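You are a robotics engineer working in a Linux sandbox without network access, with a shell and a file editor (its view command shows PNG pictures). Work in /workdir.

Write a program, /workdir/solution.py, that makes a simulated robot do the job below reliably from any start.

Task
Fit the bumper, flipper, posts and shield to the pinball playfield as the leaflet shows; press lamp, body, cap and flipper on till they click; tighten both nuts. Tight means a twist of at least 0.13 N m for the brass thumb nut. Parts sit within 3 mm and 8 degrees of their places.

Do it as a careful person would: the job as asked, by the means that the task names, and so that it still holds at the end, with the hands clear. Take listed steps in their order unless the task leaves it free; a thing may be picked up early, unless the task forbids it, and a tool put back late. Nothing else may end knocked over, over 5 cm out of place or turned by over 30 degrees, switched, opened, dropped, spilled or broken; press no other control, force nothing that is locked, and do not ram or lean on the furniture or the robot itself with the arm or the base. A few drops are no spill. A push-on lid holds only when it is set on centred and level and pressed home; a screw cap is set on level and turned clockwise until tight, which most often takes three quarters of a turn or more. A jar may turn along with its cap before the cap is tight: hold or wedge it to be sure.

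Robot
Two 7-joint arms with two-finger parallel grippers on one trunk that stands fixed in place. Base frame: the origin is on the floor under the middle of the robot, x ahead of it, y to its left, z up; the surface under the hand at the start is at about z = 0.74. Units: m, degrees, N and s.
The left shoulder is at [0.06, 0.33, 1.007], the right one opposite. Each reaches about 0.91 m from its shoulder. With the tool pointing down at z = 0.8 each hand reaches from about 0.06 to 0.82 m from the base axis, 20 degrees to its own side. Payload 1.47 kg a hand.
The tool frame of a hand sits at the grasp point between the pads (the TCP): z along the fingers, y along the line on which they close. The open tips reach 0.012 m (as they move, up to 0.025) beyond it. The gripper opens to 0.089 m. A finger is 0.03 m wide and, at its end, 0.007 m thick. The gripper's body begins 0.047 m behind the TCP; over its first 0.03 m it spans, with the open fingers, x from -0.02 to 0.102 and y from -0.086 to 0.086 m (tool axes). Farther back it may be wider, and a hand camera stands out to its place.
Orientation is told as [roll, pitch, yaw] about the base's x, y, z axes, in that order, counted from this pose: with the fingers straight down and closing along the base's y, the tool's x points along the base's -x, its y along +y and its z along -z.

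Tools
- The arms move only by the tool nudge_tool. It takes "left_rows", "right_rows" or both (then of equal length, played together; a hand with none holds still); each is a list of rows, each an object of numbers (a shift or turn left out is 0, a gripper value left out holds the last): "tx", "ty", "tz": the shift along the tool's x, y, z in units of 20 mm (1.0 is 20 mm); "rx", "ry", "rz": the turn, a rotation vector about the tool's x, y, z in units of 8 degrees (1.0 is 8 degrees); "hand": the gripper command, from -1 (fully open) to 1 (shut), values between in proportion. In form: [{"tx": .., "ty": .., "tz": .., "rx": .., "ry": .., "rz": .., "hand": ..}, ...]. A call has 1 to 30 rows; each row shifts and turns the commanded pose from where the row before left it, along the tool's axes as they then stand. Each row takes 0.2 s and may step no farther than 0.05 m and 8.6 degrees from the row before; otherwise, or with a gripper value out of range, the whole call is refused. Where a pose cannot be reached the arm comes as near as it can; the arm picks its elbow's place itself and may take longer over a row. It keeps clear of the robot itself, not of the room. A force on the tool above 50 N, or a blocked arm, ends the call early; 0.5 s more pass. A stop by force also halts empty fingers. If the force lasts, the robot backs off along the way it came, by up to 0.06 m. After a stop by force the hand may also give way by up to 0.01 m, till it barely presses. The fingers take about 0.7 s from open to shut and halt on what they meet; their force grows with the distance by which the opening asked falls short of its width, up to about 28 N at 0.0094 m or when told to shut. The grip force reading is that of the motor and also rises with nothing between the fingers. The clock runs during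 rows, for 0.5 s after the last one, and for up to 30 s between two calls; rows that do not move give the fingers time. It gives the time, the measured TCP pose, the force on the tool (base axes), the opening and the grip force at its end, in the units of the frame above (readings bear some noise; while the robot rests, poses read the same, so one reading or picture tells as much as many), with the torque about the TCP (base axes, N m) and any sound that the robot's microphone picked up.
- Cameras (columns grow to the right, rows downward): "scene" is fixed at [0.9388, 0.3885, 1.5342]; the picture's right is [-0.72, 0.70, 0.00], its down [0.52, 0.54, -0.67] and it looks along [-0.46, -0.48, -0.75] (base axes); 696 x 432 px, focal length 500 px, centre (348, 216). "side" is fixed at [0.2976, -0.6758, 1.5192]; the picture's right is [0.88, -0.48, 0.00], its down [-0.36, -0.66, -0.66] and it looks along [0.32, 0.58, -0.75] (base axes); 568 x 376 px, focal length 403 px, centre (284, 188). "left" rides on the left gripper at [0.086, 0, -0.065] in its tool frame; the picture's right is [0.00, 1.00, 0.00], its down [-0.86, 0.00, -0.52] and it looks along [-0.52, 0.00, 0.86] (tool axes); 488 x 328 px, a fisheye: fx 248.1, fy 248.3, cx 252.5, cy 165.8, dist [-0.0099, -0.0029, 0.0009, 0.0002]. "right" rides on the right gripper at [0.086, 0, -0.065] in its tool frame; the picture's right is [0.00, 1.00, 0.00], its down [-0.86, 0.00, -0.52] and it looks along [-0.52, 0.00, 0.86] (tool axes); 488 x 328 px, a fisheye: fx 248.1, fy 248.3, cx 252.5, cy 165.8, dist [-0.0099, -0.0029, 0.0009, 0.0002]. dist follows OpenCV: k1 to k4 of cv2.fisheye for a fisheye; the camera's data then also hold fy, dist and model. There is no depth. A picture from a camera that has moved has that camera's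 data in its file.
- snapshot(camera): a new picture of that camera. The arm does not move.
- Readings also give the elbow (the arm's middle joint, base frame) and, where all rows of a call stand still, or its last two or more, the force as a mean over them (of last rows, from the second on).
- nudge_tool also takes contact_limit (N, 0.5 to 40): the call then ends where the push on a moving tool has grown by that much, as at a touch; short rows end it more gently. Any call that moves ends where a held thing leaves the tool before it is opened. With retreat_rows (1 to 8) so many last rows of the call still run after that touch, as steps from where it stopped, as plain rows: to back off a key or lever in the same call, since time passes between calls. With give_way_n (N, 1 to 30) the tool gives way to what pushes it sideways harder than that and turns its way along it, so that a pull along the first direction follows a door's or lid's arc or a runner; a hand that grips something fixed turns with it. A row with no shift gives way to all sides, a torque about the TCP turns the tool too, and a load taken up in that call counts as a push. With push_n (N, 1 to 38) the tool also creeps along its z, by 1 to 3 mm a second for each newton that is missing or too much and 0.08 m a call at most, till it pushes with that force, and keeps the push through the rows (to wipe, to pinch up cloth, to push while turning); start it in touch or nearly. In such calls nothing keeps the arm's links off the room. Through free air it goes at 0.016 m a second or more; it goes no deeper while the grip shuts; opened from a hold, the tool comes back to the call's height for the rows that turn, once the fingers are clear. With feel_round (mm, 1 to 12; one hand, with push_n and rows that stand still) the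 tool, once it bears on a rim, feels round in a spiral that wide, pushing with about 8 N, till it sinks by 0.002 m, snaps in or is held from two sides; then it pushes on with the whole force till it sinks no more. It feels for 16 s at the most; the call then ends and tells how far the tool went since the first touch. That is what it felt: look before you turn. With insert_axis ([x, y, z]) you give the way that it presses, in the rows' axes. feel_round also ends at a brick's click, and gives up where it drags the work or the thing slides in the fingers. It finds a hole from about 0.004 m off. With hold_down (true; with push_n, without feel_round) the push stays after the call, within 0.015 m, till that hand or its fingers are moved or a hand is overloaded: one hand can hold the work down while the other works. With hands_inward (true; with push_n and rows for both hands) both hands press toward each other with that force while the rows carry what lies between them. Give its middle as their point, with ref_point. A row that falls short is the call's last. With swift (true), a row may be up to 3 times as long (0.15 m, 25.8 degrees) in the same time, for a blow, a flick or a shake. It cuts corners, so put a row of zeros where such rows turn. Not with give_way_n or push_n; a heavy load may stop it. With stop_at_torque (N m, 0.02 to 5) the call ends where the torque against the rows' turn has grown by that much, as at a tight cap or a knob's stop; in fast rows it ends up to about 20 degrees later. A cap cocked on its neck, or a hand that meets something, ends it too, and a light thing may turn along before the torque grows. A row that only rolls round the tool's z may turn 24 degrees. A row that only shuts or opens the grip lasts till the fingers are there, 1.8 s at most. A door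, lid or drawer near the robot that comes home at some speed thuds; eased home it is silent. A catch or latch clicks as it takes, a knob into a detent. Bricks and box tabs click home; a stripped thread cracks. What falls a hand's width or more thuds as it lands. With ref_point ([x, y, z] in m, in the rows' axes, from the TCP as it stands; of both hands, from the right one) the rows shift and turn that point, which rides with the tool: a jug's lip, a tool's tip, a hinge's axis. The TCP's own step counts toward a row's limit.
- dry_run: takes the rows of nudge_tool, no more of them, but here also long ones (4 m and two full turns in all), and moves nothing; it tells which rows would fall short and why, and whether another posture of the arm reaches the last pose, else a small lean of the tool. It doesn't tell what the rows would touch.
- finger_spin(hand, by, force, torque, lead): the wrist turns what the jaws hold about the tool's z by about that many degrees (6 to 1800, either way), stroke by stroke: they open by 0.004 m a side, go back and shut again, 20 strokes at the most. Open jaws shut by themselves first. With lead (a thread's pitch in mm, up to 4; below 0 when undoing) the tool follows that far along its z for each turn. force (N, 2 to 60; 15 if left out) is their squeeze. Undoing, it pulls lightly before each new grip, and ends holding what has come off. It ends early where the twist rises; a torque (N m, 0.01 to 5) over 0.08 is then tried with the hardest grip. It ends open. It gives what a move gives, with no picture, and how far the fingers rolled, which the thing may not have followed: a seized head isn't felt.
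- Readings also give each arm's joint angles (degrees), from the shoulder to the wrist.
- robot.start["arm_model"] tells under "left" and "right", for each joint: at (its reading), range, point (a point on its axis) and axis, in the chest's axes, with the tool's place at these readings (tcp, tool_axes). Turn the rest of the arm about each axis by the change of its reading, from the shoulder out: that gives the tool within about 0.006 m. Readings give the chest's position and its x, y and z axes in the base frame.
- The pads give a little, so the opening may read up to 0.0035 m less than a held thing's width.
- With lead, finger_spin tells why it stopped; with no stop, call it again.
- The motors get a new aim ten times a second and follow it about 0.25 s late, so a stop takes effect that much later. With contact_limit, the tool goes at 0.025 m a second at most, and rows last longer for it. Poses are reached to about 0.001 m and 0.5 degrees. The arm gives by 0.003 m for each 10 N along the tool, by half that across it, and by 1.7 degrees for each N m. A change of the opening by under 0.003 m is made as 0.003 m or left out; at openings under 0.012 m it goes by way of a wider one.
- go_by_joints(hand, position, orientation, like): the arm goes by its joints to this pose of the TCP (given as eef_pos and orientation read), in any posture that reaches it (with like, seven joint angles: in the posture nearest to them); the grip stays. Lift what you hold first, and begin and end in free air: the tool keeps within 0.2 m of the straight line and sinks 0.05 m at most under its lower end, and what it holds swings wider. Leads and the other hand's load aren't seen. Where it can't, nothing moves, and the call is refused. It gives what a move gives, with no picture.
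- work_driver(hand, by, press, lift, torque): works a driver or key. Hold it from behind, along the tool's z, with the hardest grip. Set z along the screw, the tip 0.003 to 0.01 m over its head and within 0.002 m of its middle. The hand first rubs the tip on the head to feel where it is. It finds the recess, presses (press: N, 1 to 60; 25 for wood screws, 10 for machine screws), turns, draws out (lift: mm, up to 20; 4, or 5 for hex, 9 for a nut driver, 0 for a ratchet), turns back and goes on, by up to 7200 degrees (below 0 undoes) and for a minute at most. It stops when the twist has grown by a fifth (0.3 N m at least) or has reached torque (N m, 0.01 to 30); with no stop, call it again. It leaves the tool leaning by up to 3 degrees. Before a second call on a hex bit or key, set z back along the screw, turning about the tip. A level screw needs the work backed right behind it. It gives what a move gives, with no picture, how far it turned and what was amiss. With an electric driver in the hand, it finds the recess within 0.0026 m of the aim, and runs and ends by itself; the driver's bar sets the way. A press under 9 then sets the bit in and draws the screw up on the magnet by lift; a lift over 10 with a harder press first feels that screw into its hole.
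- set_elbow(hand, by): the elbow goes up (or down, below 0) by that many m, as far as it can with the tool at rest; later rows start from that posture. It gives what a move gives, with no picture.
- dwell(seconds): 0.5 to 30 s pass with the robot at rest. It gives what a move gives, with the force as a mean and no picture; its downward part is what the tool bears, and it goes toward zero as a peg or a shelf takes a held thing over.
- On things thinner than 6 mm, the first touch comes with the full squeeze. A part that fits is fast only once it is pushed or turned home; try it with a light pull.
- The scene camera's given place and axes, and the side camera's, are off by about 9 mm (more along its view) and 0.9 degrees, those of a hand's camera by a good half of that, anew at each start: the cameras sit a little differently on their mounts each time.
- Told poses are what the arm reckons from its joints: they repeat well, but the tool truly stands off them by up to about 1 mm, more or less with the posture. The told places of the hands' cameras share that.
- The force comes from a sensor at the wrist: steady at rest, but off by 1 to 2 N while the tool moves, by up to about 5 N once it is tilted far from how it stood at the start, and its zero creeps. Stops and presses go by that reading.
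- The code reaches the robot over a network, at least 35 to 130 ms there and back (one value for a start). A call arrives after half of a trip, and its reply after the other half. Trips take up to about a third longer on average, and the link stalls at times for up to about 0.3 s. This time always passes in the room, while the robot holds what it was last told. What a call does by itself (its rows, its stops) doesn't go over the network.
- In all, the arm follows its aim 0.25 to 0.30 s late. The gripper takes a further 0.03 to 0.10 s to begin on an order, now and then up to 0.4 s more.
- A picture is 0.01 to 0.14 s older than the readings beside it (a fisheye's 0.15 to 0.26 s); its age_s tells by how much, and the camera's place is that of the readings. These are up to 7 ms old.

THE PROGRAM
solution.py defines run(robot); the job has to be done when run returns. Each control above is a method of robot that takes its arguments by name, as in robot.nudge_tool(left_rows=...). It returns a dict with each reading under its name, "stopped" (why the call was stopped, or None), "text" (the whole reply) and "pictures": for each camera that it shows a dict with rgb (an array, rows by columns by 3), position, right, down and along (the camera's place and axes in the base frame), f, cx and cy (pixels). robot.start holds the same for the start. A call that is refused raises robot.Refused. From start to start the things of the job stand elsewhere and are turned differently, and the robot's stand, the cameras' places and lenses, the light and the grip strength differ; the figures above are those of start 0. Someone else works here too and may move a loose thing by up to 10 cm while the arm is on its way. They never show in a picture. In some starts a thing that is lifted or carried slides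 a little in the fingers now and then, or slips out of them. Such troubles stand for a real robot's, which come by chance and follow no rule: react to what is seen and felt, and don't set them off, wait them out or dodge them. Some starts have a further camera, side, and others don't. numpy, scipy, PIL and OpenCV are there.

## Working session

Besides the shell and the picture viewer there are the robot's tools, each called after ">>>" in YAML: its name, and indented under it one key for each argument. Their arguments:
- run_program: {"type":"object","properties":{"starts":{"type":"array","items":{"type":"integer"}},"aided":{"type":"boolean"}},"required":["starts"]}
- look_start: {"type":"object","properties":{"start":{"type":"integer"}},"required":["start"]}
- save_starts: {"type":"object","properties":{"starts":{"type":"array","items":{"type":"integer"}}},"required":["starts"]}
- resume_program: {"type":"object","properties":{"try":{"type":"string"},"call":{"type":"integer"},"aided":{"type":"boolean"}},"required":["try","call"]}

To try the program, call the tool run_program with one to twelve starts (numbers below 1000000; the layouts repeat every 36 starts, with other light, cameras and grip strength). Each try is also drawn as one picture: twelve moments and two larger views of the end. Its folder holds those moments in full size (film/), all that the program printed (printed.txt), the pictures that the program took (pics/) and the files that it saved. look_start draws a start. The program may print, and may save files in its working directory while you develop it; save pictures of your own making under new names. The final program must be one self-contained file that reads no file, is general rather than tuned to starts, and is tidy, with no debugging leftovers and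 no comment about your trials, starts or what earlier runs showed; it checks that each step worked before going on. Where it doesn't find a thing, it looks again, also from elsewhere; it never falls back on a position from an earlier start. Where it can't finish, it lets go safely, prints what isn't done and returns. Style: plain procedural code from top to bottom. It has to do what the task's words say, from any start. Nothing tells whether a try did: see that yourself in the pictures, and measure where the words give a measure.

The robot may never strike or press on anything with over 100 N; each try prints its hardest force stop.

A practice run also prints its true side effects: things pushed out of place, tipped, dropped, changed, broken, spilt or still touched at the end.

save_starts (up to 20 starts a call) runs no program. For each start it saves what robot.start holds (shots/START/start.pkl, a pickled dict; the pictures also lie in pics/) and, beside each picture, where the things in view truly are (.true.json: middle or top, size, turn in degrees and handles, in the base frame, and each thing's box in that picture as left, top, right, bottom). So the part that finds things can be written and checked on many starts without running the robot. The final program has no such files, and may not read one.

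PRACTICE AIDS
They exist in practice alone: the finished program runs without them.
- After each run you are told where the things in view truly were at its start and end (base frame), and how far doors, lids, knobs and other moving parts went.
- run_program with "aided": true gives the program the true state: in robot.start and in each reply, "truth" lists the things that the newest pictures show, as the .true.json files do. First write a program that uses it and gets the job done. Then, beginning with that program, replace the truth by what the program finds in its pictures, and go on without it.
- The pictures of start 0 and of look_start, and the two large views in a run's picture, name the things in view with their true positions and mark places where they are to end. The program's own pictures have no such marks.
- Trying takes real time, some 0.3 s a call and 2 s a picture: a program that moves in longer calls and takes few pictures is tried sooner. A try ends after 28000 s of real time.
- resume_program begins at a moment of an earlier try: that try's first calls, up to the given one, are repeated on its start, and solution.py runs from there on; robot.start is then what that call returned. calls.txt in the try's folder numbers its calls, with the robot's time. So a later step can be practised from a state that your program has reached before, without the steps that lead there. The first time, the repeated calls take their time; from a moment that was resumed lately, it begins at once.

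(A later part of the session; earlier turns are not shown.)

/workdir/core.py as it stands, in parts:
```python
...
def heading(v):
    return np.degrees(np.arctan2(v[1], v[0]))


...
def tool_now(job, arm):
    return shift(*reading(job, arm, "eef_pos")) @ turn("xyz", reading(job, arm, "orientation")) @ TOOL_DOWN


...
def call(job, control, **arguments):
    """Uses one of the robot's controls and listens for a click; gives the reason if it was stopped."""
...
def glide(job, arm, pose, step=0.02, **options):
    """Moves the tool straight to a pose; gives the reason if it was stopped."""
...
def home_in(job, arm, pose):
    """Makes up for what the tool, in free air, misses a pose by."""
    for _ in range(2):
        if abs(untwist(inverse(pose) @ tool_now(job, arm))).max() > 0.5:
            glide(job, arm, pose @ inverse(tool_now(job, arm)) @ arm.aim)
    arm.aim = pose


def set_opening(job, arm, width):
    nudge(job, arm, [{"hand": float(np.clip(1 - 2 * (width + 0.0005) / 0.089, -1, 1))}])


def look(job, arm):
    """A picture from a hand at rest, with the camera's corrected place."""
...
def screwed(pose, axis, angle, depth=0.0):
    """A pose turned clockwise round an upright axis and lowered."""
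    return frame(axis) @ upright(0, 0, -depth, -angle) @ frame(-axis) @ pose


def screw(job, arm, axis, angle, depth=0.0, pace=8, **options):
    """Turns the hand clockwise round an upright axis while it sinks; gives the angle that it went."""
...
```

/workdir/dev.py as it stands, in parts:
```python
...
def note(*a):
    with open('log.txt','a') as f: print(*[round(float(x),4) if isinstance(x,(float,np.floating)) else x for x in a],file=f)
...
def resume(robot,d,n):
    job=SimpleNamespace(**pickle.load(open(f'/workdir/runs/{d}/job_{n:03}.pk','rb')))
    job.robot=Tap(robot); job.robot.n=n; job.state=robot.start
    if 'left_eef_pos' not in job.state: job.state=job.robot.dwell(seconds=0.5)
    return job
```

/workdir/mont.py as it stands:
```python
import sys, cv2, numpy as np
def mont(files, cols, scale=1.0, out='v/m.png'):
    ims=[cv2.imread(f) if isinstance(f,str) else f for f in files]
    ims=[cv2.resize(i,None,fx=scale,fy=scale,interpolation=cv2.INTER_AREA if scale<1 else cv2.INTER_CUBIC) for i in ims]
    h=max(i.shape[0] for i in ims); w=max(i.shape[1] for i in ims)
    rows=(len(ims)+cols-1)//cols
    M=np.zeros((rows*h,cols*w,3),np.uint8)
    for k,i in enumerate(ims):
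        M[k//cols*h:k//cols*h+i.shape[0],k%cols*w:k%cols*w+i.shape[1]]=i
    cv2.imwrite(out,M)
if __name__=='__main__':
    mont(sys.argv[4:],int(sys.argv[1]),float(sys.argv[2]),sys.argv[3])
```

>>> run_program:
  starts: [1,2,4,5,6,7,8,9,10,11,12,13]
  aided: true

```text
start 1: the program ran to its end; ended at 1763 s after 1252 calls; force stops 0; side effects: none; picture: runs/018_start1/film.png
truly, at the start (base frame, m): pinball playfield piece middle [0.684, 0.064, 0.775], turned -82.0 degrees; skirt spring middle [0.426, 0.18, 0.744], turned 33.0 degrees; yellow bumper skirt middle [0.483, 0.448, 0.748], turned 91.0 degrees; kicker ring middle [0.637, 0.273, 0.753], turned 111.0 degrees; green star post middle [0.522, -0.245, 0.752], turned -72.0 degrees; green star post middle [0.505, 0.063, 0.752], turned -57.0 degrees; green star post middle [0.657, -0.146, 0.752], turned -1.0 degrees; orange slingshot shield middle [0.8, -0.128, 0.759], turned -98.0 degrees; orange bumper lamp middle [0.61, 0.4, 0.746], turned 160.0 degrees; white bumper body middle [0.477, 0.246, 0.755], turned -13.0 degrees; red bumper cap middle [0.526, 0.132, 0.75], turned -157.0 degrees; flipper bat middle [0.794, -0.226, 0.751], turned 106.0 degrees; brass thumb nut middle [0.881, -0.238, 0.746], turned 13.0 degrees; brass thumb nut middle [0.524, -0.154, 0.746], turned 135.0 degrees
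truly, at the end (base frame, m): pinball playfield piece middle [0.681, 0.049, 0.775], turned -87.0 degrees; skirt spring middle [0.697, 0.122, 0.778], turned 37.0 degrees; yellow bumper skirt middle [0.697, 0.122, 0.785], turned 49.0 degrees; kicker ring middle [0.696, 0.122, 0.782], turned 93.0 degrees; green star post middle [0.748, -0.057, 0.786], turned -70.0 degrees; green star post middle [0.704, -0.052, 0.786], turned -83.0 degrees; green star post middle [0.742, -0.007, 0.786], turned 2.0 degrees; orange slingshot shield middle [0.724, -0.033, 0.799], turned -88.0 degrees; orange bumper lamp middle [0.697, 0.122, 0.812], turned 78.0 degrees; white bumper body middle [0.697, 0.122, 0.811], turned -25.0 degrees; red bumper cap middle [0.697, 0.122, 0.83], turned 145.0 degrees; flipper bat middle [0.638, -0.019, 0.787], turned -88.0 degrees; brass thumb nut middle [0.747, -0.056, 0.807], turned -11.0 degrees; brass thumb nut middle [0.703, -0.052, 0.807], turned 108.0 degrees; red player middle [0.46, 0.679, 0.75], turned -85.0 degrees; cracked player middle [0.55, 0.566, 0.75], turned -85.0 degrees
Not done: nut

start 2: the program ran to its end; ended at 2044 s after 1739 calls; force stops 0; side effects: none; picture: runs/018_start2/film.png
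truly, at the start (base frame, m): pinball playfield piece middle [0.666, -0.028, 0.775], turned -90.0 degrees; skirt spring middle [0.566, 0.237, 0.744], turned -98.0 degrees; yellow bumper skirt middle [0.49, 0.14, 0.748], turned 148.0 degrees; kicker ring middle [0.651, 0.369, 0.753], turned -156.0 degrees; green star post middle [0.493, 0.001, 0.752], turned -126.0 degrees; green star post middle [0.826, -0.21, 0.752], turned -134.0 degrees; green star post middle [0.585, -0.352, 0.752], turned 96.0 degrees; orange slingshot shield middle [0.756, -0.269, 0.759], turned -69.0 degrees; orange bumper lamp middle [0.538, 0.316, 0.746], turned -89.0 degrees; white bumper body middle [0.499, -0.121, 0.755], turned -9.0 degrees; red bumper cap middle [0.586, 0.153, 0.75], turned -173.0 degrees; flipper bat middle [0.644, -0.229, 0.751], turned -145.0 degrees; brass thumb nut middle [0.549, -0.235, 0.746], turned 95.0 degrees; brass thumb nut middle [0.717, -0.355, 0.746], turned 104.0 degrees; drilled oak block middle [0.722, 0.227, 0.749], turned -85.0 degrees; cracked player middle [0.564, 0.457, 0.75], turned -85.0 degrees
truly, at the end (base frame, m): pinball playfield piece middle [0.665, -0.041, 0.775], turned -93.0 degrees; yellow bumper skirt middle [0.688, 0.03, 0.785], turned 146.0 degrees; kicker ring middle [0.687, 0.03, 0.782], turned 87.0 degrees; green star post middle [0.72, -0.102, 0.786], turned -144.0 degrees; green star post middle [0.721, -0.152, 0.786], turned -139.0 degrees; green star post middle [0.678, -0.144, 0.786], turned 108.0 degrees; orange slingshot shield middle [0.701, -0.126, 0.799], turned -93.0 degrees; white bumper body middle [0.688, 0.03, 0.811], turned 3.0 degrees; red bumper cap middle [0.688, 0.03, 0.83], turned -132.0 degrees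; flipper bat middle [0.615, -0.104, 0.787], turned -92.0 degrees; brass thumb nut middle [0.721, -0.152, 0.807], turned 55.0 degrees; brass thumb nut middle [0.678, -0.144, 0.807], turned 66.0 degrees; red player middle [0.474, 0.57, 0.75], turned -85.0 degrees; red player middle [0.554, 0.577, 0.75], turned -85.0 degrees
Not done: nut, nut

start 4: the program ran to its end; ended at 1172 s after 664 calls; force stops 0; side effects: none; picture: runs/018_start4/film.png
truly, at the start (base frame, m): pinball playfield piece middle [0.539, 0.176, 0.775], turned 101.0 degrees; skirt spring middle [0.425, 0.137, 0.744], turned 110.0 degrees; yellow bumper skirt middle [0.446, 0.373, 0.748], turned -177.0 degrees; kicker ring middle [0.685, 0.439, 0.753], turned 115.0 degrees; green star post middle [0.755, 0.096, 0.752], turned 1.0 degrees; green star post middle [0.693, 0.045, 0.752], turned 58.0 degrees; green star post middle [0.602, -0.109, 0.752], turned -47.0 degrees; orange slingshot shield middle [0.783, -0.031, 0.759], turned -82.0 degrees; orange bumper lamp middle [0.778, 0.4, 0.746], turned -36.0 degrees; white bumper body middle [0.697, 0.166, 0.755], turned 153.0 degrees; red bumper cap middle [0.615, 0.529, 0.75], turned 65.0 degrees; flipper bat middle [0.669, -0.032, 0.751], turned -139.0 degrees; brass thumb nut middle [0.436, -0.03, 0.746], turned 127.0 degrees; brass thumb nut middle [0.477, -0.136, 0.746], turned -12.0 degrees
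truly, at the end (base frame, m): pinball playfield piece middle [0.548, 0.194, 0.775], turned 99.0 degrees; skirt spring middle [0.484, 0.099, 0.744], turned 112.0 degrees; yellow bumper skirt middle [0.54, 0.119, 0.782], turned 148.0 degrees; kicker ring middle [0.541, 0.119, 0.782], turned 99.0 degrees; green star post middle [0.47, 0.291, 0.786], turned 10.0 degrees; green star post middle [0.514, 0.292, 0.786], turned 83.0 degrees; green star post middle [0.482, 0.242, 0.786], turned -5.0 degrees; orange slingshot shield middle [0.783, -0.031, 0.759], turned -82.0 degrees; orange bumper lamp middle [0.539, 0.12, 0.812], turned -23.0 degrees; white bumper body middle [0.539, 0.12, 0.811], turned 148.0 degrees; red bumper cap middle [0.539, 0.12, 0.83], turned -34.0 degrees; flipper bat middle [0.583, 0.266, 0.787], turned 99.0 degrees; brass thumb nut middle [0.47, 0.291, 0.805], turned -72.0 degrees; brass thumb nut middle [0.514, 0.292, 0.804], turned 146.0 degrees; cracked player middle [0.476, 0.663, 0.75], turned -81.0 degrees; red player middle [0.379, 0.769, 0.75], turned -81.0 degrees
Not done: spring, shield, nut, nut

start 5: the program ran to its end; ended at 1884 s after 1541 calls; force stops 0; side effects: none; picture: runs/018_start5/film.png
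truly, at the start (base frame, m): pinball playfield piece middle [0.598, -0.087, 0.775], turned -104.0 degrees; skirt spring middle [0.471, -0.003, 0.744], turned 86.0 degrees; yellow bumper skirt middle [0.583, 0.168, 0.748], turned 78.0 degrees; kicker ring middle [0.672, 0.15, 0.753], turned -158.0 degrees; green star post middle [0.508, 0.081, 0.752], turned 61.0 degrees; green star post middle [0.393, -0.19, 0.752], turned 4.0 degrees; green star post middle [0.364, -0.303, 0.752], turned 40.0 degrees; orange slingshot shield middle [0.533, -0.327, 0.759], turned -107.0 degrees; orange bumper lamp middle [0.511, 0.14, 0.746], turned 58.0 degrees; white bumper body middle [0.497, 0.271, 0.755], turned 114.0 degrees; red bumper cap middle [0.745, -0.094, 0.75], turned -175.0 degrees; flipper bat middle [0.418, -0.109, 0.751], turned 151.0 degrees; brass thumb nut middle [0.451, -0.231, 0.746], turned -77.0 degrees; brass thumb nut middle [0.614, -0.383, 0.746], turned 9.0 degrees; round oak rest middle [0.537, -0.335, 0.749], turned -107.0 degrees
truly, at the end (base frame, m): pinball playfield piece middle [0.597, -0.087, 0.775], turned -105.0 degrees; skirt spring middle [0.634, -0.023, 0.778], turned 71.0 degrees; yellow bumper skirt middle [0.634, -0.022, 0.785], turned 63.0 degrees; kicker ring middle [0.635, -0.023, 0.782], turned 75.0 degrees; green star post middle [0.637, -0.158, 0.786], turned 90.0 degrees; green star post middle [0.587, -0.19, 0.786], turned -11.0 degrees; green star post middle [0.628, -0.208, 0.786], turned 55.0 degrees; orange slingshot shield middle [0.614, -0.178, 0.799], turned -106.0 degrees; orange bumper lamp middle [0.635, -0.023, 0.812], turned 75.0 degrees; white bumper body middle [0.635, -0.023, 0.811], turned 99.0 degrees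; red bumper cap middle [0.635, -0.023, 0.83], turned 139.0 degrees; flipper bat middle [0.536, -0.138, 0.787], turned -106.0 degrees; brass thumb nut middle [0.628, -0.207, 0.807], turned -153.0 degrees; brass thumb nut middle [0.587, -0.19, 0.807], turned 31.0 degrees
Not done: nut

start 6: the program ran to its end; ended at 2015 s after 1637 calls; force stops 0; side effects: none; picture: runs/018_start6/film.png
truly, at the start (base frame, m): pinball playfield piece middle [0.621, -0.053, 0.775], turned -84.0 degrees; skirt spring middle [0.461, 0.023, 0.744], turned 88.0 degrees; yellow bumper skirt middle [0.461, 0.153, 0.748], turned -90.0 degrees; kicker ring middle [0.643, 0.185, 0.753], turned -98.0 degrees; green star post middle [0.49, -0.014, 0.752], turned 92.0 degrees; green star post middle [0.477, -0.281, 0.752], turned 93.0 degrees; green star post middle [0.817, -0.204, 0.752], turned 61.0 degrees; orange slingshot shield middle [0.764, -0.28, 0.759], turned -115.0 degrees; orange bumper lamp middle [0.767, 0.073, 0.746], turned -139.0 degrees; white bumper body middle [0.538, 0.186, 0.755], turned 159.0 degrees; red bumper cap middle [0.584, 0.287, 0.75], turned 114.0 degrees; flipper bat middle [0.555, -0.266, 0.751], turned -37.0 degrees; brass thumb nut middle [0.642, -0.285, 0.746], turned 156.0 degrees; brass thumb nut middle [0.805, -0.373, 0.746], turned -19.0 degrees; round oak rest middle [0.767, -0.289, 0.749], turned -115.0 degrees; drilled oak block middle [0.746, 0.233, 0.749], turned -89.0 degrees
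truly, at the end (base frame, m): pinball playfield piece middle [0.622, -0.054, 0.775], turned -85.0 degrees; skirt spring middle [0.635, 0.019, 0.778], turned 79.0 degrees; yellow bumper skirt middle [0.635, 0.019, 0.785], turned -100.0 degrees; kicker ring middle [0.634, 0.019, 0.782], turned 95.0 degrees; green star post middle [0.649, -0.155, 0.786], turned 128.0 degrees; green star post middle [0.685, -0.107, 0.786], turned 112.0 degrees; green star post middle [0.693, -0.157, 0.786], turned -69.0 degrees; orange slingshot shield middle [0.669, -0.134, 0.799], turned -85.0 degrees; orange bumper lamp middle [0.635, 0.019, 0.812], turned 77.0 degrees; white bumper body middle [0.635, 0.019, 0.811], turned 146.0 degrees; red bumper cap middle [0.635, 0.019, 0.83], turned 89.0 degrees; flipper bat middle [0.582, -0.124, 0.787], turned -85.0 degrees; brass thumb nut middle [0.649, -0.154, 0.807], turned -16.0 degrees; brass thumb nut middle [0.693, -0.156, 0.807], turned -130.0 degrees; red player middle [0.518, 0.59, 0.75], turned -89.0 degrees
Not done: nut

start 7: the program ran to its end; ended at 2826 s after 2439 calls; force stops 0; side effects: none; picture: runs/018_start7/film.png
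truly, at the start (base frame, m): pinball playfield piece middle [0.672, -0.077, 0.775], turned -93.0 degrees; skirt spring middle [0.588, 0.121, 0.744], turned 80.0 degrees; yellow bumper skirt middle [0.703, 0.3, 0.748], turned 134.0 degrees; kicker ring middle [0.669, 0.148, 0.753], turned -57.0 degrees; green star post middle [0.532, 0.017, 0.752], turned -109.0 degrees; green star post middle [0.781, -0.07, 0.752], turned -88.0 degrees; green star post middle [0.666, -0.342, 0.752], turned -149.0 degrees; orange slingshot shield middle [0.74, -0.293, 0.759], turned -95.0 degrees; orange bumper lamp middle [0.675, 0.228, 0.746], turned 78.0 degrees; white bumper body middle [0.558, 0.208, 0.755], turned -77.0 degrees; red bumper cap middle [0.81, -0.011, 0.75], turned 173.0 degrees; flipper bat middle [0.517, -0.067, 0.751], turned 35.0 degrees; brass thumb nut middle [0.813, -0.324, 0.746], turned -87.0 degrees; brass thumb nut middle [0.602, -0.301, 0.746], turned 128.0 degrees; drilled oak block middle [0.78, 0.183, 0.749], turned -93.0 degrees
truly, at the end (base frame, m): pinball playfield piece middle [0.673, -0.08, 0.775], turned -95.0 degrees; skirt spring middle [0.698, -0.01, 0.778], turned 61.0 degrees; yellow bumper skirt middle [0.698, -0.011, 0.785], turned 98.0 degrees; kicker ring middle [0.697, -0.011, 0.782], turned 85.0 degrees; green star post middle [0.682, -0.184, 0.786], turned -128.0 degrees; green star post middle [0.725, -0.194, 0.786], turned -79.0 degrees; green star post middle [0.726, -0.144, 0.786], turned -139.0 degrees; orange slingshot shield middle [0.706, -0.167, 0.799], turned -96.0 degrees; orange bumper lamp middle [0.699, -0.01, 0.812], turned -138.0 degrees; white bumper body middle [0.699, -0.01, 0.811], turned -98.0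 degrees; red bumper cap middle [0.81, -0.011, 0.75], turned 173.0 degrees; flipper bat middle [0.621, -0.142, 0.787], turned -94.0 degrees; brass thumb nut middle [0.725, -0.193, 0.807], turned -129.0 degrees; brass thumb nut middle [0.682, -0.184, 0.807], turned 80.0 degrees
Not done: cap, nut, nut

start 8: the program ran to its end; ended at 2126 s after 1622 calls; force stops 0; side effects: none; picture: runs/018_start8/film.png
truly, at the start (base frame, m): pinball playfield piece middle [0.621, -0.129, 0.775], turned -103.0 degrees; skirt spring middle [0.48, -0.069, 0.744], turned 9.0 degrees; yellow bumper skirt middle [0.647, 0.058, 0.748], turned -74.0 degrees; kicker ring middle [0.9, 0.09, 0.753], turned -166.0 degrees; green star post middle [0.488, -0.352, 0.752], turned -41.0 degrees; green star post middle [0.748, -0.298, 0.752], turned -16.0 degrees; green star post middle [0.484, -0.233, 0.752], turned -127.0 degrees; orange slingshot shield middle [0.622, -0.344, 0.759], turned -129.0 degrees; orange bumper lamp middle [0.758, -0.17, 0.746], turned 162.0 degrees; white bumper body middle [0.625, 0.153, 0.755], turned -134.0 degrees; red bumper cap middle [0.697, 0.257, 0.75], turned 109.0 degrees; flipper bat middle [0.433, -0.455, 0.751], turned 137.0 degrees; brass thumb nut middle [0.447, -0.357, 0.746], turned -2.0 degrees; brass thumb nut middle [0.61, -0.438, 0.746], turned 124.0 degrees; round oak rest middle [0.623, -0.353, 0.749], turned -129.0 degrees; drilled oak block middle [0.772, 0.109, 0.749], turned -103.0 degrees
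truly, at the end (base frame, m): pinball playfield piece middle [0.62, -0.125, 0.775], turned -105.0 degrees; skirt spring middle [0.658, -0.061, 0.778], turned -6.0 degrees; yellow bumper skirt middle [0.657, -0.061, 0.785], turned -79.0 degrees; kicker ring middle [0.9, 0.09, 0.753], turned -166.0 degrees; green star post middle [0.661, -0.196, 0.786], turned -27.0 degrees; green star post middle [0.652, -0.246, 0.786], turned -164.0 degrees; green star post middle [0.612, -0.228, 0.786], turned -110.0 degrees; orange slingshot shield middle [0.638, -0.216, 0.799], turned -105.0 degrees; orange bumper lamp middle [0.658, -0.061, 0.812], turned -161.0 degrees; white bumper body middle [0.658, -0.061, 0.811], turned -60.0 degrees; red bumper cap middle [0.658, -0.061, 0.83], turned 64.0 degrees; flipper bat middle [0.558, -0.177, 0.787], turned -104.0 degrees; brass thumb nut middle [0.652, -0.246, 0.807], turned -73.0 degrees; brass thumb nut middle [0.611, -0.228, 0.807], turned 3.0 degrees
Not done: ring

start 9: the program ran to its end; ended at 2356 s after 1866 calls; force stops 0; side effects: none; picture: runs/018_start9/film.png
truly, at the start (base frame, m): pinball playfield piece middle [0.653, 0.054, 0.775], turned -7.0 degrees; skirt spring middle [0.414, 0.408, 0.744], turned -17.0 degrees; yellow bumper skirt middle [0.588, 0.233, 0.748], turned 86.0 degrees; kicker ring middle [0.701, 0.307, 0.758], turned 12.0 degrees; green star post middle [0.486, -0.219, 0.752], turned -24.0 degrees; green star post middle [0.585, -0.221, 0.752], turned 177.0 degrees; green star post middle [0.484, 0.019, 0.752], turned 91.0 degrees; orange slingshot shield middle [0.773, -0.132, 0.759], turned -87.0 degrees; orange bumper lamp middle [0.534, 0.362, 0.746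], turned 145.0 degrees; white bumper body middle [0.504, 0.208, 0.755], turned 180.0 degrees; red bumper cap middle [0.509, 0.444, 0.75], turned 57.0 degrees; flipper bat middle [0.563, -0.134, 0.751], turned -103.0 degrees; brass thumb nut middle [0.625, -0.141, 0.746], turned -66.0 degrees; brass thumb nut middle [0.662, -0.222, 0.746], turned -112.0 degrees; round oak rest middle [0.779, -0.138, 0.749], turned -87.0 degrees
truly, at the end (base frame, m): pinball playfield piece middle [0.644, 0.057, 0.775], turned -7.0 degrees; skirt spring middle [0.575, 0.085, 0.778], turned -54.0 degrees; yellow bumper skirt middle [0.576, 0.085, 0.785], turned 79.0 degrees; kicker ring middle [0.575, 0.084, 0.782], turned -7.0 degrees; green star post middle [0.709, 0.107, 0.786], turned -5.0 degrees; green star post middle [0.748, 0.062, 0.786], turned -145.0 degrees; green star post middle [0.76, 0.105, 0.786], turned 84.0 degrees; orange slingshot shield middle [0.732, 0.086, 0.799], turned -7.0 degrees; orange bumper lamp middle [0.575, 0.085, 0.812], turned 4.0 degrees; white bumper body middle [0.575, 0.085, 0.811], turned 172.0 degrees; red bumper cap middle [0.575, 0.085, 0.83], turned 20.0 degrees; flipper bat middle [0.704, 0.003, 0.787], turned -7.0 degrees; brass thumb nut middle [0.748, 0.062, 0.807], turned -86.0 degrees; brass thumb nut middle [0.759, 0.105, 0.807], turned -139.0 degrees; red player middle [0.482, 0.717, 0.75], turned -88.0 degrees
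Not done: nut

start 10: the program ran to its end; ended at 852 s after 569 calls; force stops 0; side effects: none; picture: runs/018_start10/film.png
truly, at the start (base frame, m): pinball playfield piece middle [0.632, 0.075, 0.775], turned -103.0 degrees; skirt spring middle [0.677, 0.372, 0.744], turned 91.0 degrees; yellow bumper skirt middle [0.44, 0.137, 0.748], turned -60.0 degrees; kicker ring middle [0.731, 0.281, 0.759], turned 106.0 degrees; green star post middle [0.573, -0.299, 0.752], turned -61.0 degrees; green star post middle [0.483, -0.007, 0.752], turned 87.0 degrees; green star post middle [0.643, -0.271, 0.752], turned -33.0 degrees; orange slingshot shield middle [0.622, -0.184, 0.759], turned -81.0 degrees; orange bumper lamp middle [0.447, 0.398, 0.746], turned -103.0 degrees; white bumper body middle [0.489, 0.32, 0.755], turned 109.0 degrees; red bumper cap middle [0.535, 0.399, 0.75], turned -105.0 degrees; flipper bat middle [0.493, -0.194, 0.751], turned 77.0 degrees; brass thumb nut middle [0.472, -0.257, 0.746], turned 55.0 degrees; brass thumb nut middle [0.423, -0.074, 0.746], turned 26.0 degrees; round oak rest middle [0.629, -0.19, 0.749], turned -81.0 degrees
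truly, at the end (base frame, m): 
Not done: nut

start 11: the program ran to its end; ended at 1631 s after 1065 calls; force stops 0; side effects: none; picture: runs/018_start11/film.png
truly, at the start (base frame, m): pinball playfield piece middle [0.612, 0.112, 0.775], turned 6.0 degrees; skirt spring middle [0.421, 0.124, 0.744], turned 56.0 degrees; yellow bumper skirt middle [0.423, 0.021, 0.748], turned 102.0 degrees; kicker ring middle [0.678, 0.379, 0.758], turned 37.0 degrees; green star post middle [0.758, -0.011, 0.752], turned 165.0 degrees; green star post middle [0.518, -0.057, 0.752], turned 120.0 degrees; green star post middle [0.924, -0.273, 0.752], turned 29.0 degrees; orange slingshot shield middle [0.668, -0.065, 0.759], turned -56.0 degrees; orange bumper lamp middle [0.76, 0.306, 0.746], turned -100.0 degrees; white bumper body middle [0.468, 0.366, 0.755], turned 160.0 degrees; red bumper cap middle [0.496, 0.279, 0.75], turned 89.0 degrees; flipper bat middle [0.443, -0.172, 0.751], turned -60.0 degrees; brass thumb nut middle [0.69, -0.242, 0.746], turned -70.0 degrees; brass thumb nut middle [0.804, -0.244, 0.746], turned -123.0 degrees; round oak rest middle [0.677, -0.067, 0.749], turned -56.0 degrees; drilled oak block middle [0.675, 0.323, 0.749], turned -88.0 degrees
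truly, at the end (base frame, m): pinball playfield piece middle [0.603, 0.107, 0.775], turned 5.0 degrees; skirt spring middle [0.529, 0.12, 0.778], turned 47.0 degrees; yellow bumper skirt middle [0.529, 0.12, 0.785], turned 107.0 degrees; kicker ring middle [0.529, 0.119, 0.782], turned 5.0 degrees; green star post middle [0.702, 0.133, 0.786], turned -175.0 degrees; green star post middle [0.655, 0.169, 0.786], turned 154.0 degrees; green star post middle [0.924, -0.272, 0.752], turned 26.0 degrees; orange slingshot shield middle [0.671, -0.068, 0.759], turned -56.0 degrees; orange bumper lamp middle [0.76, 0.306, 0.746], turned -100.0 degrees; white bumper body middle [0.529, 0.121, 0.811], turned 136.0 degrees; red bumper cap middle [0.529, 0.121, 0.83], turned 63.0 degrees; flipper bat middle [0.672, 0.066, 0.787], turned 5.0 degrees; brass thumb nut middle [0.705, 0.178, 0.81], turned 121.0 degrees; brass thumb nut middle [0.807, -0.244, 0.746], turned -125.0 degrees; red player middle [0.457, 0.67, 0.75], turned -88.0 degrees; cracked player middle [0.542, 0.553, 0.75], turned -88.0 degrees
Not done: lamp, post, shield, nut, nut

start 12: the program ran to its end; ended at 1901 s after 1480 calls; force stops 0; side effects: none; picture: runs/018_start12/film.png
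truly, at the start (base frame, m): pinball playfield piece middle [0.65, -0.058, 0.775], turned -102.0 degrees; skirt spring middle [0.523, 0.011, 0.744], turned 155.0 degrees; yellow bumper skirt middle [0.626, 0.329, 0.748], turned -8.0 degrees; kicker ring middle [0.551, 0.136, 0.753], turned 107.0 degrees; green star post middle [0.463, -0.09, 0.752], turned 72.0 degrees; green star post middle [0.536, -0.323, 0.752], turned 140.0 degrees; green star post middle [0.458, -0.162, 0.752], turned -24.0 degrees; orange slingshot shield middle [0.666, -0.262, 0.759], turned -104.0 degrees; orange bumper lamp middle [0.795, -0.041, 0.746], turned -53.0 degrees; white bumper body middle [0.644, 0.211, 0.755], turned 138.0 degrees; red bumper cap middle [0.753, 0.307, 0.75], turned -27.0 degrees; flipper bat middle [0.845, -0.429, 0.751], turned -148.0 degrees; brass thumb nut middle [0.704, -0.349, 0.746], turned -150.0 degrees; brass thumb nut middle [0.756, -0.209, 0.746], turned 46.0 degrees; round oak rest middle [0.67, -0.27, 0.749], turned -104.0 degrees
truly, at the end (base frame, m): pinball playfield piece middle [0.651, -0.06, 0.775], turned -104.0 degrees; yellow bumper skirt middle [0.687, 0.005, 0.785], turned -37.0 degrees; kicker ring middle [0.689, 0.005, 0.782], turned 76.0 degrees; green star post middle [0.644, -0.163, 0.786], turned 58.0 degrees; green star post middle [0.693, -0.13, 0.786], turned 156.0 degrees; green star post middle [0.686, -0.18, 0.786], turned -38.0 degrees; orange slingshot shield middle [0.67, -0.151, 0.799], turned -104.0 degrees; white bumper body middle [0.687, 0.005, 0.811], turned 120.0 degrees; red bumper cap middle [0.687, 0.005, 0.83], turned -55.0 degrees; flipper bat middle [0.845, -0.429, 0.751], turned -148.0 degrees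; brass thumb nut middle [0.644, -0.163, 0.807], turned -139.0 degrees; brass thumb nut middle [0.685, -0.18, 0.807], turned -48.0 degrees
Not done: flipper

start 13: the program ran to its end; ended at 2026 s after 1692 calls; force stops 0; side effects: none; picture: runs/018_start13/film.png
truly, at the start (base frame, m): pinball playfield piece middle [0.675, -0.056, 0.775], turned -96.0 degrees; skirt spring middle [0.515, 0.204, 0.744], turned 136.0 degrees; yellow bumper skirt middle [0.528, -0.016, 0.748], turned -40.0 degrees; kicker ring middle [0.566, 0.169, 0.753], turned -99.0 degrees; green star post middle [0.732, -0.434, 0.752], turned -36.0 degrees; green star post middle [0.635, -0.381, 0.752], turned -41.0 degrees; green star post middle [0.543, -0.102, 0.752], turned 170.0 degrees; orange slingshot shield middle [0.601, -0.251, 0.759], turned -98.0 degrees; orange bumper lamp middle [0.818, -0.071, 0.746], turned 117.0 degrees; white bumper body middle [0.675, 0.235, 0.755], turned 129.0 degrees; red bumper cap middle [0.745, 0.322, 0.75], turned -108.0 degrees; flipper bat middle [0.475, -0.22, 0.751], turned -43.0 degrees; brass thumb nut middle [0.831, -0.38, 0.746], turned 173.0 degrees; brass thumb nut middle [0.658, -0.301, 0.746], turned 96.0 degrees; round oak rest middle [0.606, -0.258, 0.749], turned -98.0 degrees
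truly, at the end (base frame, m): pinball playfield piece middle [0.688, -0.085, 0.775], turned -95.0 degrees; skirt spring middle [0.713, -0.015, 0.778], turned -12.0 degrees; yellow bumper skirt middle [0.713, -0.015, 0.785], turned -29.0 degrees; kicker ring middle [0.715, -0.015, 0.782], turned 85.0 degrees; green star post middle [0.74, -0.199, 0.786], turned -11.0 degrees; green star post middle [0.741, -0.148, 0.786], turned -24.0 degrees; green star post middle [0.697, -0.188, 0.786], turned 179.0 degrees; orange slingshot shield middle [0.721, -0.172, 0.799], turned -95.0 degrees; orange bumper lamp middle [0.818, -0.071, 0.746], turned 117.0 degrees; white bumper body middle [0.713, -0.015, 0.811], turned 123.0 degrees; red bumper cap middle [0.713, -0.015, 0.83], turned -113.0 degrees; flipper bat middle [0.636, -0.147, 0.787], turned -94.0 degrees; brass thumb nut middle [0.741, -0.198, 0.807], turned 139.0 degrees; brass thumb nut middle [0.697, -0.189, 0.807], turned 70.0 degrees
Not done: lamp, nut, nut
```

```bash
cd /workdir; for s in 1 2 4 5 6 7 8 9 10 11 12 13; do echo "== $s $(grep END runs/018_start$s/log.txt | sed -E 's/.*clock/clock/')"; awk '/^[a-z]+ (left|right) (direct|STAGE)/{h=$1" "$3" "$4" "$6"/"$7} /LOST|NO PLAN|tight|grip \[|down \[|left the tool.*row 99|blocked|thud|crack/{if($0 !~ /push|eased|stroke/) print h": "$0}' runs/018_start$s/log.txt | sed -E 's/ +/ /g' | cut -c1-130 | uniq -c | sed -E 's/^ +1 //'; done
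```

```text
== 1 clock 1762.5 real 3672 cpu 65
flipper STAGE 2.6 20/20: set down [-204.8 -225.4 -34.3] F [-0.2 0.2 2.8] op 0.024 []
nut direct 2.6 10/10: tight 0.196 turns 7.53 +20
nut direct 4.4 36/36: tight 0.023 turns 6.27 +50
== 2 clock 2043.8 real 4831 cpu 57
nut direct 2.1 0/0: tight 0.067 turns 9.48 +51
nut direct 2.6 10/10: tight 0.000 turns 6.81 +50
== 4 clock 1172.3 real 1651 cpu 53
spring direct 3.6 0/0: LOST 0.036
spring direct 3.6 0/0: spring NO PLAN
cap direct 1.3 0/0: LOST 0.0547
cap direct 1.3 0/0: set down [ 334.2 -119. -30.2] F [ 0.4 -0.2 0.6] op 0.0547 ['touch']
post direct 2.4 10/10: shield NO PLAN
nut direct 1.7 0/0: tight 0.000 turns 9.67 +0
nut direct 2.2 0/0: tight 0.000 turns 9.67 +0
== 5 clock 1883.5 real 4325 cpu 60
nut direct 1.8 0/0: tight -0.007 turns 9.50 +55
nut direct 2.2 0/0: tight 0.197 turns 5.98 +28
== 6 clock 2014.5 real 4591 cpu 64
spring direct 3.4 0/0: grip [ -91.9 -150.5 -35.7] F [0.3 0.2 0.1] op 0.0 []
spring direct 3.4 0/0: LOST 0.036
lamp STAGE 7.2 28/29: set down [-197.3 -107.1 -27.5] F [0. 0.2 0.4] op 0.0127 ['touch']
nut direct 1.7 0/0: tight 0.054 turns 9.47 +50
nut direct 3.4 20/20: down [335. 158.5 -27.2] F [0.5 0.3 0.3] op 0.0331 ['touch']
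nut direct 3.4 20/20: tight 0.194 turns 6.77 +27
== 7 clock 2825.8 real 7265 cpu 58
body direct 1.7 10/10: cap NO PLAN
nut direct 2.1 0/0: tight 0.076 turns 9.47 +55
nut direct 3.4 20/20: tight -0.054 turns 9.36 +55
== 8 clock 2125.6 real 4468 cpu 151
ring STAGE 10.4 64/64: LOST 0.0189
ring STAGE 10.0 64/64: LOST 0.0189
ring STAGE 10.0 64/64: ring NO PLAN
lamp STAGE 6.1 10/10: LOST 0.0269
lamp STAGE 7.2 28/28: set down [-310.6 -185.8 -29. ] F [-0.3 0.4 -0.9] op 0.0124 ['touch']
post direct 2.8 0/0: !! 427 ['heard: thud', 'stopped in row 8 (right hand): the held thing left the tool; the commanded pose is no
post direct 2.8 0/0: LOST 0.0
nut direct 2.1 0/0: tight 0.196 turns 9.03 +55
nut direct 2.5 10/10: tight 0.203 turns 6.33 +55
== 9 clock 2355.8 real 5407 cpu 34
nut direct 3.4 20/20: tight -0.033 turns 9.44 +57
nut direct 4.9 29/29: tight 0.192 turns 6.41 +34
== 10 clock 851.7 real 1275 cpu 43
nut direct 1.7 0/0: !! 405 ['heard: thud', 'stopped (left hand): the held thing left the tool; the commanded pose is now the measu
nut direct 1.7 0/0: LOST 0.0
nut direct 1.7 0/0: tight 0.193 turns 6.03 +49
nut direct 2.6 0/0: tight 0.000 turns 0.33 +0
== 11 clock 1630.8 real 2040 cpu 78
ring direct 2.0 20/16: lamp NO PLAN
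post direct 5.8 57/57: LOST 0.0151
post direct 5.8 57/57: set down [ 272.6 -415.6 -34.4] F [ 0.4 -0.2 2.3] op 0.0151 []
post direct 5.8 57/57: LOST 0.0151
post direct 5.8 57/57: set down [ 273. -415.3 -34. ] F [ 0.5 -0.2 0.5] op 0.0151 ['touch']
post direct 5.8 57/57: LOST 0.0151
post direct 5.8 57/57: set down [ 272.6 -415.4 -34.3] F [ 0.2 -0.4 1.5] op 0.0151 []
post direct 5.8 57/57: LOST 0.0151
post direct 5.8 57/57: set down [ 272.9 -415.4 -34. ] F [-0.4 -0.8 1.8] op 0.0151 []
post direct 5.8 57/57: LOST 0.0151
post direct 5.8 57/57: set down [ 272.3 -415.4 -34.4] F [ 0.4 -0.8 1.8] op 0.0151 []
post direct 5.8 57/57: LOST 0.0151
post direct 5.8 57/57: set down [ 271.7 -415.3 -34.4] F [ 0.9 -0.5 -0.5] op 0.0151 ['touch']
shield direct 4.2 20/20: LOST 0.0627
shield direct 4.2 20/20: set down [ 47.3 -185.3 -16.1] F [ 0. -0.4 0.4] op 0.0627 ['touch']
shield direct 4.2 20/20: LOST 0.0627
shield direct 4.2 20/20: set down [ 47.6 -185.8 -16.4] F [-0.2 -0.4 0.6] op 0.0627 ['touch']
shield direct 4.2 20/20: LOST 0.0627
shield direct 4.2 20/20: set down [ 48. -187.2 -16. ] F [-0.4 -0.4 0.3] op 0.0627 ['touch']
shield direct 4.2 20/20: LOST 0.0627
shield direct 4.2 20/20: set down [ 48. -187.4 -16.2] F [-0.1 -0.1 0.1] op 0.0627 ['touch']
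shield direct 4.2 20/20: LOST 0.0627
shield direct 4.2 20/20: set down [ 47.5 -187.6 -16.2] F [ 0.1 -0.1 0. ] op 0.0627 ['touch']
shield direct 4.2 20/20: LOST 0.0627
shield direct 4.2 20/20: set down [ 48.9 -188. -16.2] F [-0.1 0.2 0.6] op 0.0627 ['touch']
nut direct 5.1 45/45: LOST 0.0193
nut direct 5.1 45/45: set down [ 156.6 -374.3 -34.4] F [ 0.6 -0.7 0. ] op 0.0193 ['touch']
nut direct 5.1 45/45: LOST 0.0193
nut direct 5.1 45/45: set down [ 156.8 -372.3 -34.3] F [ 0.9 -0.5 -0.2] op 0.0193 ['touch']
nut direct 5.1 45/45: LOST 0.0193
nut direct 5.1 45/45: set down [ 156.8 -372.6 -33.9] F [ 0.8 -0.8 -0.4] op 0.0193 ['touch']
nut direct 5.1 45/45: LOST 0.0193
nut direct 5.1 45/45: set down [ 157. -373.1 -34.3] F [ 0.9 -0.5 -0.4] op 0.0193 ['touch']
nut direct 5.1 45/45: LOST 0.0193
nut direct 5.1 45/45: set down [ 156.9 -373.3 -34.1] F [ 0.7 -0.8 -0.3] op 0.0193 ['touch']
nut direct 5.1 45/45: LOST 0.0193
nut direct 5.1 45/45: set down [ 157.6 -374.3 -34.3] F [ 0.7 -0.8 -0.7] op 0.0193 ['touch']
nut direct 5.4 45/45: LOST 0.0196
nut direct 5.4 45/45: set down [ 42.3 -360.5 -34.3] F [ 0. -0.2 0.2] op 0.0196 ['touch']
nut direct 5.4 45/45: tight 0.204 turns 2.09 +49
== 12 clock 1901.3 real 4285 cpu 69
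lamp STAGE 5.5 36/36: set down [ 6.3 -172.1 -28.5] F [-0.5 0. 0.5] op 0.0128 ['touch']
cap direct 2.5 10/10: flipper NO PLAN
nut direct 1.8 0/0: tight 0.192 turns 8.63 +46
nut direct 4.0 20/20: tight 0.200 turns 6.59 +37
== 13 clock 2026.2 real 4724 cpu 48
ring direct 2.5 36/21: lamp NO PLAN
body direct 1.5 10/10: LOST 0.0621
nut direct 2.1 0/0: tight -0.067 turns 9.46 +56
nut direct 3.3 20/20: tight 0.091 turns 6.79 +55
```

```bash
cd /workdir; grep -E "^nut|stroke|twist |tight" runs/018_start5/log.txt | sed -E 's/ +/ /g' | cut -c1-105 | awk '/twist/{printf "%s ",$3; t=1; next} {if(t)print ""; t=0; print}' | head -44
```

```text
nut right direct 1.8 tilts 0 0 t 549.0
 strokes -120 120 20
 stroke 0.33 [102.3 17.8 31.2] F [ 0.1 -0.9 -2.9] op 0.0196 []
 stroke 1.00 [102.1 17.8 31.9] F [-0.3 0.7 -0.3] op 0.0192 []
 stroke 1.67 [101. 18.3 30.1] F [-1.3 1.9 -0.2] op 0.0199 []
 stroke 2.33 [103.5 17.7 29.5] F [-1.8 -2.2 -0.4] op 0.0196 []
 stroke 3.00 [102.8 16.3 29.8] F [ 0.3 0.8 -0.4] op 0.0192 []
 stroke 3.67 [100.5 17.2 29.8] F [-2.3 2.3 -0.3] op 0.0199 []
 stroke 4.33 [103.4 17.2 28.6] F [-0.1 -2.6 -0.4] op 0.0196 []
 stroke 5.00 [101.1 17.8 28.2] F [ 0.5 2.6 -0.5] op 0.0192 []
 stroke 5.67 [103.3 16.3 27.6] F [ 0.2 -2.9 -0.6] op 0.0199 []
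 stroke 6.00 [102.5 17.3 27.2] F [ 0.2 -0.5 -0.3] op 0.0192 ['stopped in row 16 (right hand): the torque 
-0.009 -0.030 0.023 0.080 0.097 0.136 0.150 0.086 0.062 
 stroke 6.17 [102. 17.7 26.8] F [ 0. 0.1 -0.4] op 0.0199 ['stopped in row 2 (right hand): the torque grew
0.100 0.112 0.087 0.129 0.060 0.016 -0.046 0.127 0.105 0.076 
 stroke 6.33 [102.3 18.5 27.7] F [-0.7 -0.5 -0.3] op 0.0196 ['stopped in row 2 (right hand): the torque g
0.037 0.099 0.120 0.110 0.049 -0.047 -0.064 0.123 0.127 
 stroke 6.50 [102.5 18.2 27.1] F [-0.4 -0.1 -0.3] op 0.0196 ['stopped in row 2 (right hand): the torque g
-0.050 0.093 0.083 0.110 0.070 0.013 -0.047 0.100 0.127 
 stroke 6.67 [101.4 17.5 27.3] F [-1.7 -0.4 -0.1] op 0.0196 ['stopped in row 2 (right hand): the torque g
-0.065 0.057 0.143 0.160 0.107 0.114 0.030 -0.024 0.070 0.140 
 stroke 6.83 [102.1 17.7 26.5] F [-1. 0.5 -0.1] op 0.0196 ['stopped in row 2 (right hand): the torque gre
-0.010 0.067 0.163 0.110 0.073 0.047 0.017 -0.033 0.126 
 stroke 7.00 [102.5 18.3 26.6] F [ 1.7 -0.6 -0.4] op 0.0192 ['stopped in row 2 (right hand): the torque g
-0.023 -0.007 0.143 0.107 0.073 0.019 -0.033 0.029 0.110 
 stroke 7.17 [103. 18.6 26.9] F [ 0.4 -0.4 -0.5] op 0.0196 ['stopped in row 2 (right hand): the torque gr
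-0.017 -0.037 0.061 0.069 0.079 0.012 -0.033 0.151 
 stroke 7.33 [101.8 17.3 26.6] F [-2. 0.6 -0.1] op 0.0192 ['stopped in row 2 (right hand): the torque gre
0.023 -0.067 0.112 0.110 0.057 0.063 0.032 -0.022 0.155 
 stroke 7.50 [102.9 18.6 27.1] F [-0.7 0.5 -0.8] op 0.0192 ['stopped in row 2 (right hand): the torque gr
0.033 -0.010 0.123 0.160 0.160 0.160 0.106 0.090 0.043 -0.063 0.102 
 stroke 7.67 [102.6 18.2 27.5] F [ 0.7 -0.3 -0.6] op 0.0192 ['stopped in row 2 (right hand): the torque g
0.007 -0.040 0.109 0.133 0.147 0.107 0.059 -0.017 -0.045 0.147 
 stroke 7.83 [102.7 18.2 26.9] F [-0.8 -0.6 -0.6] op 0.0192 ['stopped in row 2 (right hand): the torque g
0.050 -0.013 0.035 0.130 0.130 0.083 0.055 0.006 -0.032 
 stroke 8.00 [103. 18.3 27. ] F [-0.6 0.6 -0.5] op 0.0192 ['stopped in row 2 (right hand): the torque gre
-0.100 -0.013 0.129 0.130 0.096 0.086 0.055 -0.005 0.072 
 stroke 8.17 [102.2 17.1 26.2] F [-2.5 0.1 0. ] op 0.0192 ['stopped in row 2 (right hand): the torque gre
0.030 -0.063 0.096 0.151 0.079 0.087 0.068 0.000 0.016 
 stroke 8.33 [102.2 18.4 27.2] F [-1. 0.1 -0.5] op 0.0192 ['stopped in row 2 (right hand): the torque gre
-0.063 0.004 0.136 0.137 0.103 0.100 0.050 -0.017 -0.013 
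 stroke 8.50 [102.3 18.3 27.2] F [ 0. -0.1 -0.4] op 0.0192 ['stopped in row 2 (right hand): the torque gr
0.056 -0.031 0.140 0.102 0.164 0.120 0.114 0.067 -0.000 -0.077 
 stroke 8.67 [102. 17.4 27. ] F [-0.6 0.9 -0.8] op 0.0192 ['stopped in row 2 (right hand): the torque gre
```

```bash
cd /workdir; grep -E "twist|stroke 6" runs/018_start5/log.txt | sed -E 's/ +/ /g' | cut -c1-70 | head -41 | paste - - ; grep -h -i -B1 -A1 "spin" runs/01[34]*/log.txt | sed -E 's/ +/ /g' | cut -c1-330 | head -12; ls runs/018_start5/*.pk | tail -2; grep -c refused runs/018_start*/log.txt | tr '\n' ' '
```

```text
 stroke 6.00 [102.5 17.3 27.2] F [ 0.2 -0.5 -0.3] op 0.0192 ['stopped 	 twists [-0.01 -0.01 -0.01] [ 0. -0.2 -0.4]
 twists [-0.009 -0.039 -0.009] [-1. 2.8 -0.3]	 twist 8.0 -0.009
 twists [-0.03 -0.04 -0.05] [ 0.5 -0.6 -0.3]	 twist 16.0 -0.030
 twists [ 0.01 -0.01 0.04] [ 0. -0.1 -0.2]	 twist 24.0 0.023
 twists [0.08 0.07 0.06] [ 0.1 -0.8 -0.4]	 twist 32.0 0.080
 twists [0.121 0.08 0.06 ] [-0.8 0.1 -0.4]	 twist 37.5 0.097
 twists [0.18 0.089 0.109] [-1.1 -0.2 0.1]	 twist 42.2 0.136
 twists [0.099 0.19 0.13 ] [ 0.5 0.3 -0.5]	 twist 44.9 0.150
 twists [0.161 0.039 0.029] [-1.9 -0.6 0.9]	 twist 47.4 0.086
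 twists [0.099 0.028 0.03 ] [-0.2 -1.3 -0.2]	 twist 52.6 0.062
 stroke 6.17 [102. 17.7 26.8] F [ 0. 0.1 -0.4] op 0.0199 ['stopped in 	 twists [-0.02 -0.02 -0.02] [-0.1 0. -0.5]
 twists [0.09 0.09 0.06] [-1.8 -0.4 0.8]	 twist 6.4 0.100
 twists [0.163 0.082 0.031] [-2. 1.5 0.5]	 twist 10.9 0.112
 twists [0.111 0.049 0.04 ] [ 1.6 -0.3 -0.2]	 twist 14.8 0.087
 twists [0.129 0.11 0.089] [-0.3 -0.5 -0.2]	 twist 19.9 0.129
 twists [ 0.13 0.01 -0.021] [-0.9 -0.3 -0.1]	 twist 23.0 0.060
 twists [-0. 0.049 -0.061] [ 0. -1.1 -0.1]	 twist 29.5 0.016
 twists [-0.089 -0.05 -0.06 ] [ 0.6 -0.9 -0.5]	 twist 37.5 -0.046
 twists [0.148 0.076 0.098] [-1. -1.3 0. ]	 twist 45.5 0.127
 twists [0.107 0.089 0.059] [-0.8 -0.9 0.4]	 twist 48.6 0.105
 twists [0.086 0.056 0.026] [-3.2 -2.1 1. ]	
runs/018_start5/job_351.pk
runs/018_start5/job_372.pk
runs/018_start1/log.txt:0 runs/018_start10/log.txt:0 runs/018_start11/log.txt:2 runs/018_start12/log.txt:2 runs/018_start13/log.txt:1 runs/018_start2/log.txt:1 runs/018_start4/log.txt:2 runs/018_start5/log.txt:0 runs/018_start6/log.txt:3 runs/018_start7/log.txt:1 runs/018_start8/log.txt:0 runs/018_start9/log.txt:0 
```

```bash
cd /workdir; grep -n "!!" runs/018_start5/log.txt | head -3; sed -n '425,446p' runs/018_start5/calls.txt | tr '\n' ';'
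cat > solution.py <<'E'
import sys; sys.path.insert(0,'/workdir')
from dev import *
def run(robot):
    job=resume(robot,'018_start5',372); arm=job.arms['right']; step=job.steps[11]; arm.aim=tool_now(job,arm)
    axis=arm.aim[:3,3].copy()
    def yaw(tag):
        t0=job.state['text']; v=look(job,arm)
        T=job.robot.truth; n=min([t for t in T if 'nut' in t['name']],key=lambda t:np.linalg.norm(t['centre']-axis)); b=[t['yaw'] for t in T if 'playfield' in t['name']]
        note(tag,'nut',n['yaw'],'board',b,'z',n['centre'][2],'hand',round(heading(tool_now(job,arm)[:,1])),'t',job.state['clock'],[l[:250] for l in t0.split('\n') if not l.startswith(('left','right','chest','clock'))])
    set_opening(job,arm,0.0263); top=tool_now(job,arm); yaw('snug')
    def back():
        set_opening(job,arm,0.0263); arm.aim=tool_now(job,arm); glide(job,arm,screwed(top,axis,-40)); home_in(job,arm,screwed(top,axis,-40))
    for tq in (0.08,0.11,0.14,0.17,0.2,0.3):
        back(); set_opening(job,arm,0); g=job.state['right_finger_force']; a=screw(job,arm,axis,80,pace=3,stop_at_torque=tq); s=job.state['stopped']; set_opening(job,arm,0.0263); yaw(f'slow {tq} went {a:.0f} {bool(s)} grip {g}')
    for tq in (0.13,0.16,0.2,0.3):
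        back(); call(job,'finger_spin',hand='right',by=90,force=60,torque=tq,lead=0.85); yaw(f'spin {tq}')
    for tq,p in ((0.2,8),(0.3,8),(0.3,20)):
        back(); set_opening(job,arm,0); a=screw(job,arm,axis,80,pace=p,stop_at_torque=tq); s=job.state['stopped']; set_opening(job,arm,0.0263); yaw(f'pace {p} {tq} went {a:.0f} {bool(s)}')
E
```

```text
78:   !! 210 ['stopped in row 7 (left hand): the held thing left the tool; the commanded pose is now the measured one']
164:   !! 440 ['stopped in row 16 (right hand): the torque grew by the amount asked; the commanded pose is now the measured on']
185:   !! 485 ['stopped in row 2 (right hand): the torque grew by the amount asked; the commanded pose is now the measured one']
425 641.4 s nudge_tool;426 642.2 s nudge_tool;427 643.2 s nudge_tool;428 651.4 s nudge_tool;429 652.4 s nudge_tool;430 655.4 s nudge_tool;431 656.3 s nudge_tool;432 657.1 s nudge_tool;433 658.1 s nudge_tool;434 665.5 s nudge_tool;435 666.6 s nudge_tool;436 669.6 s nudge_tool;437 670.4 s nudge_tool;438 671.2 s nudge_tool;439 672.3 s nudge_tool;440 678.5 s nudge_tool;441 679.5 s nudge_tool;442 681.5 s nudge_tool;443 682.3 s nudge_tool;444 683.1 s nudge_tool;445 684.2 s dwell;446 685.3 s dwell;
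```

>>> resume_program:
  try: "018_start5"
  call: 440
  aided: true

```text
start 5: the program ran to its end; ended at 819 s after 89 calls; force stops 0; side effects: none; picture: runs/019_start5/film.png
truly, at the start (base frame, m): pinball playfield piece middle [0.598, -0.087, 0.775], turned -104.0 degrees; skirt spring middle [0.471, -0.003, 0.744], turned 86.0 degrees; yellow bumper skirt middle [0.583, 0.168, 0.748], turned 78.0 degrees; kicker ring middle [0.672, 0.15, 0.753], turned -158.0 degrees; green star post middle [0.508, 0.081, 0.752], turned 61.0 degrees; green star post middle [0.393, -0.19, 0.752], turned 4.0 degrees; green star post middle [0.364, -0.303, 0.752], turned 40.0 degrees; orange slingshot shield middle [0.533, -0.327, 0.759], turned -107.0 degrees; orange bumper lamp middle [0.511, 0.14, 0.746], turned 58.0 degrees; white bumper body middle [0.497, 0.271, 0.755], turned 114.0 degrees; red bumper cap middle [0.745, -0.094, 0.75], turned -175.0 degrees; flipper bat middle [0.418, -0.109, 0.751], turned 151.0 degrees; brass thumb nut middle [0.451, -0.231, 0.746], turned -77.0 degrees; brass thumb nut middle [0.614, -0.383, 0.746], turned 9.0 degrees; round oak rest middle [0.537, -0.335, 0.749], turned -107.0 degrees
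truly, at the end (base frame, m): pinball playfield piece middle [0.596, -0.087, 0.775], turned -104.0 degrees; skirt spring middle [0.633, -0.022, 0.778], turned 72.0 degrees; yellow bumper skirt middle [0.633, -0.022, 0.785], turned 64.0 degrees; kicker ring middle [0.634, -0.022, 0.782], turned 76.0 degrees; green star post middle [0.638, -0.157, 0.786], turned 91.0 degrees; green star post middle [0.588, -0.19, 0.786], turned -10.0 degrees; green star post middle [0.63, -0.207, 0.786], turned 56.0 degrees; orange slingshot shield middle [0.615, -0.177, 0.799], turned -104.0 degrees; orange bumper lamp middle [0.633, -0.022, 0.812], turned 75.0 degrees; white bumper body middle [0.633, -0.022, 0.811], turned 100.0 degrees; red bumper cap middle [0.633, -0.022, 0.83], turned 140.0 degrees; flipper bat middle [0.536, -0.139, 0.787], turned -105.0 degrees; brass thumb nut middle [0.451, -0.231, 0.746], turned -77.0 degrees; brass thumb nut middle [0.588, -0.19, 0.807], turned 49.0 degrees; round oak rest middle [0.537, -0.335, 0.749], turned -107.0 degrees; pinball leaflet middle [0.915, -0.078, 0.873], turned -101.0 degrees
```

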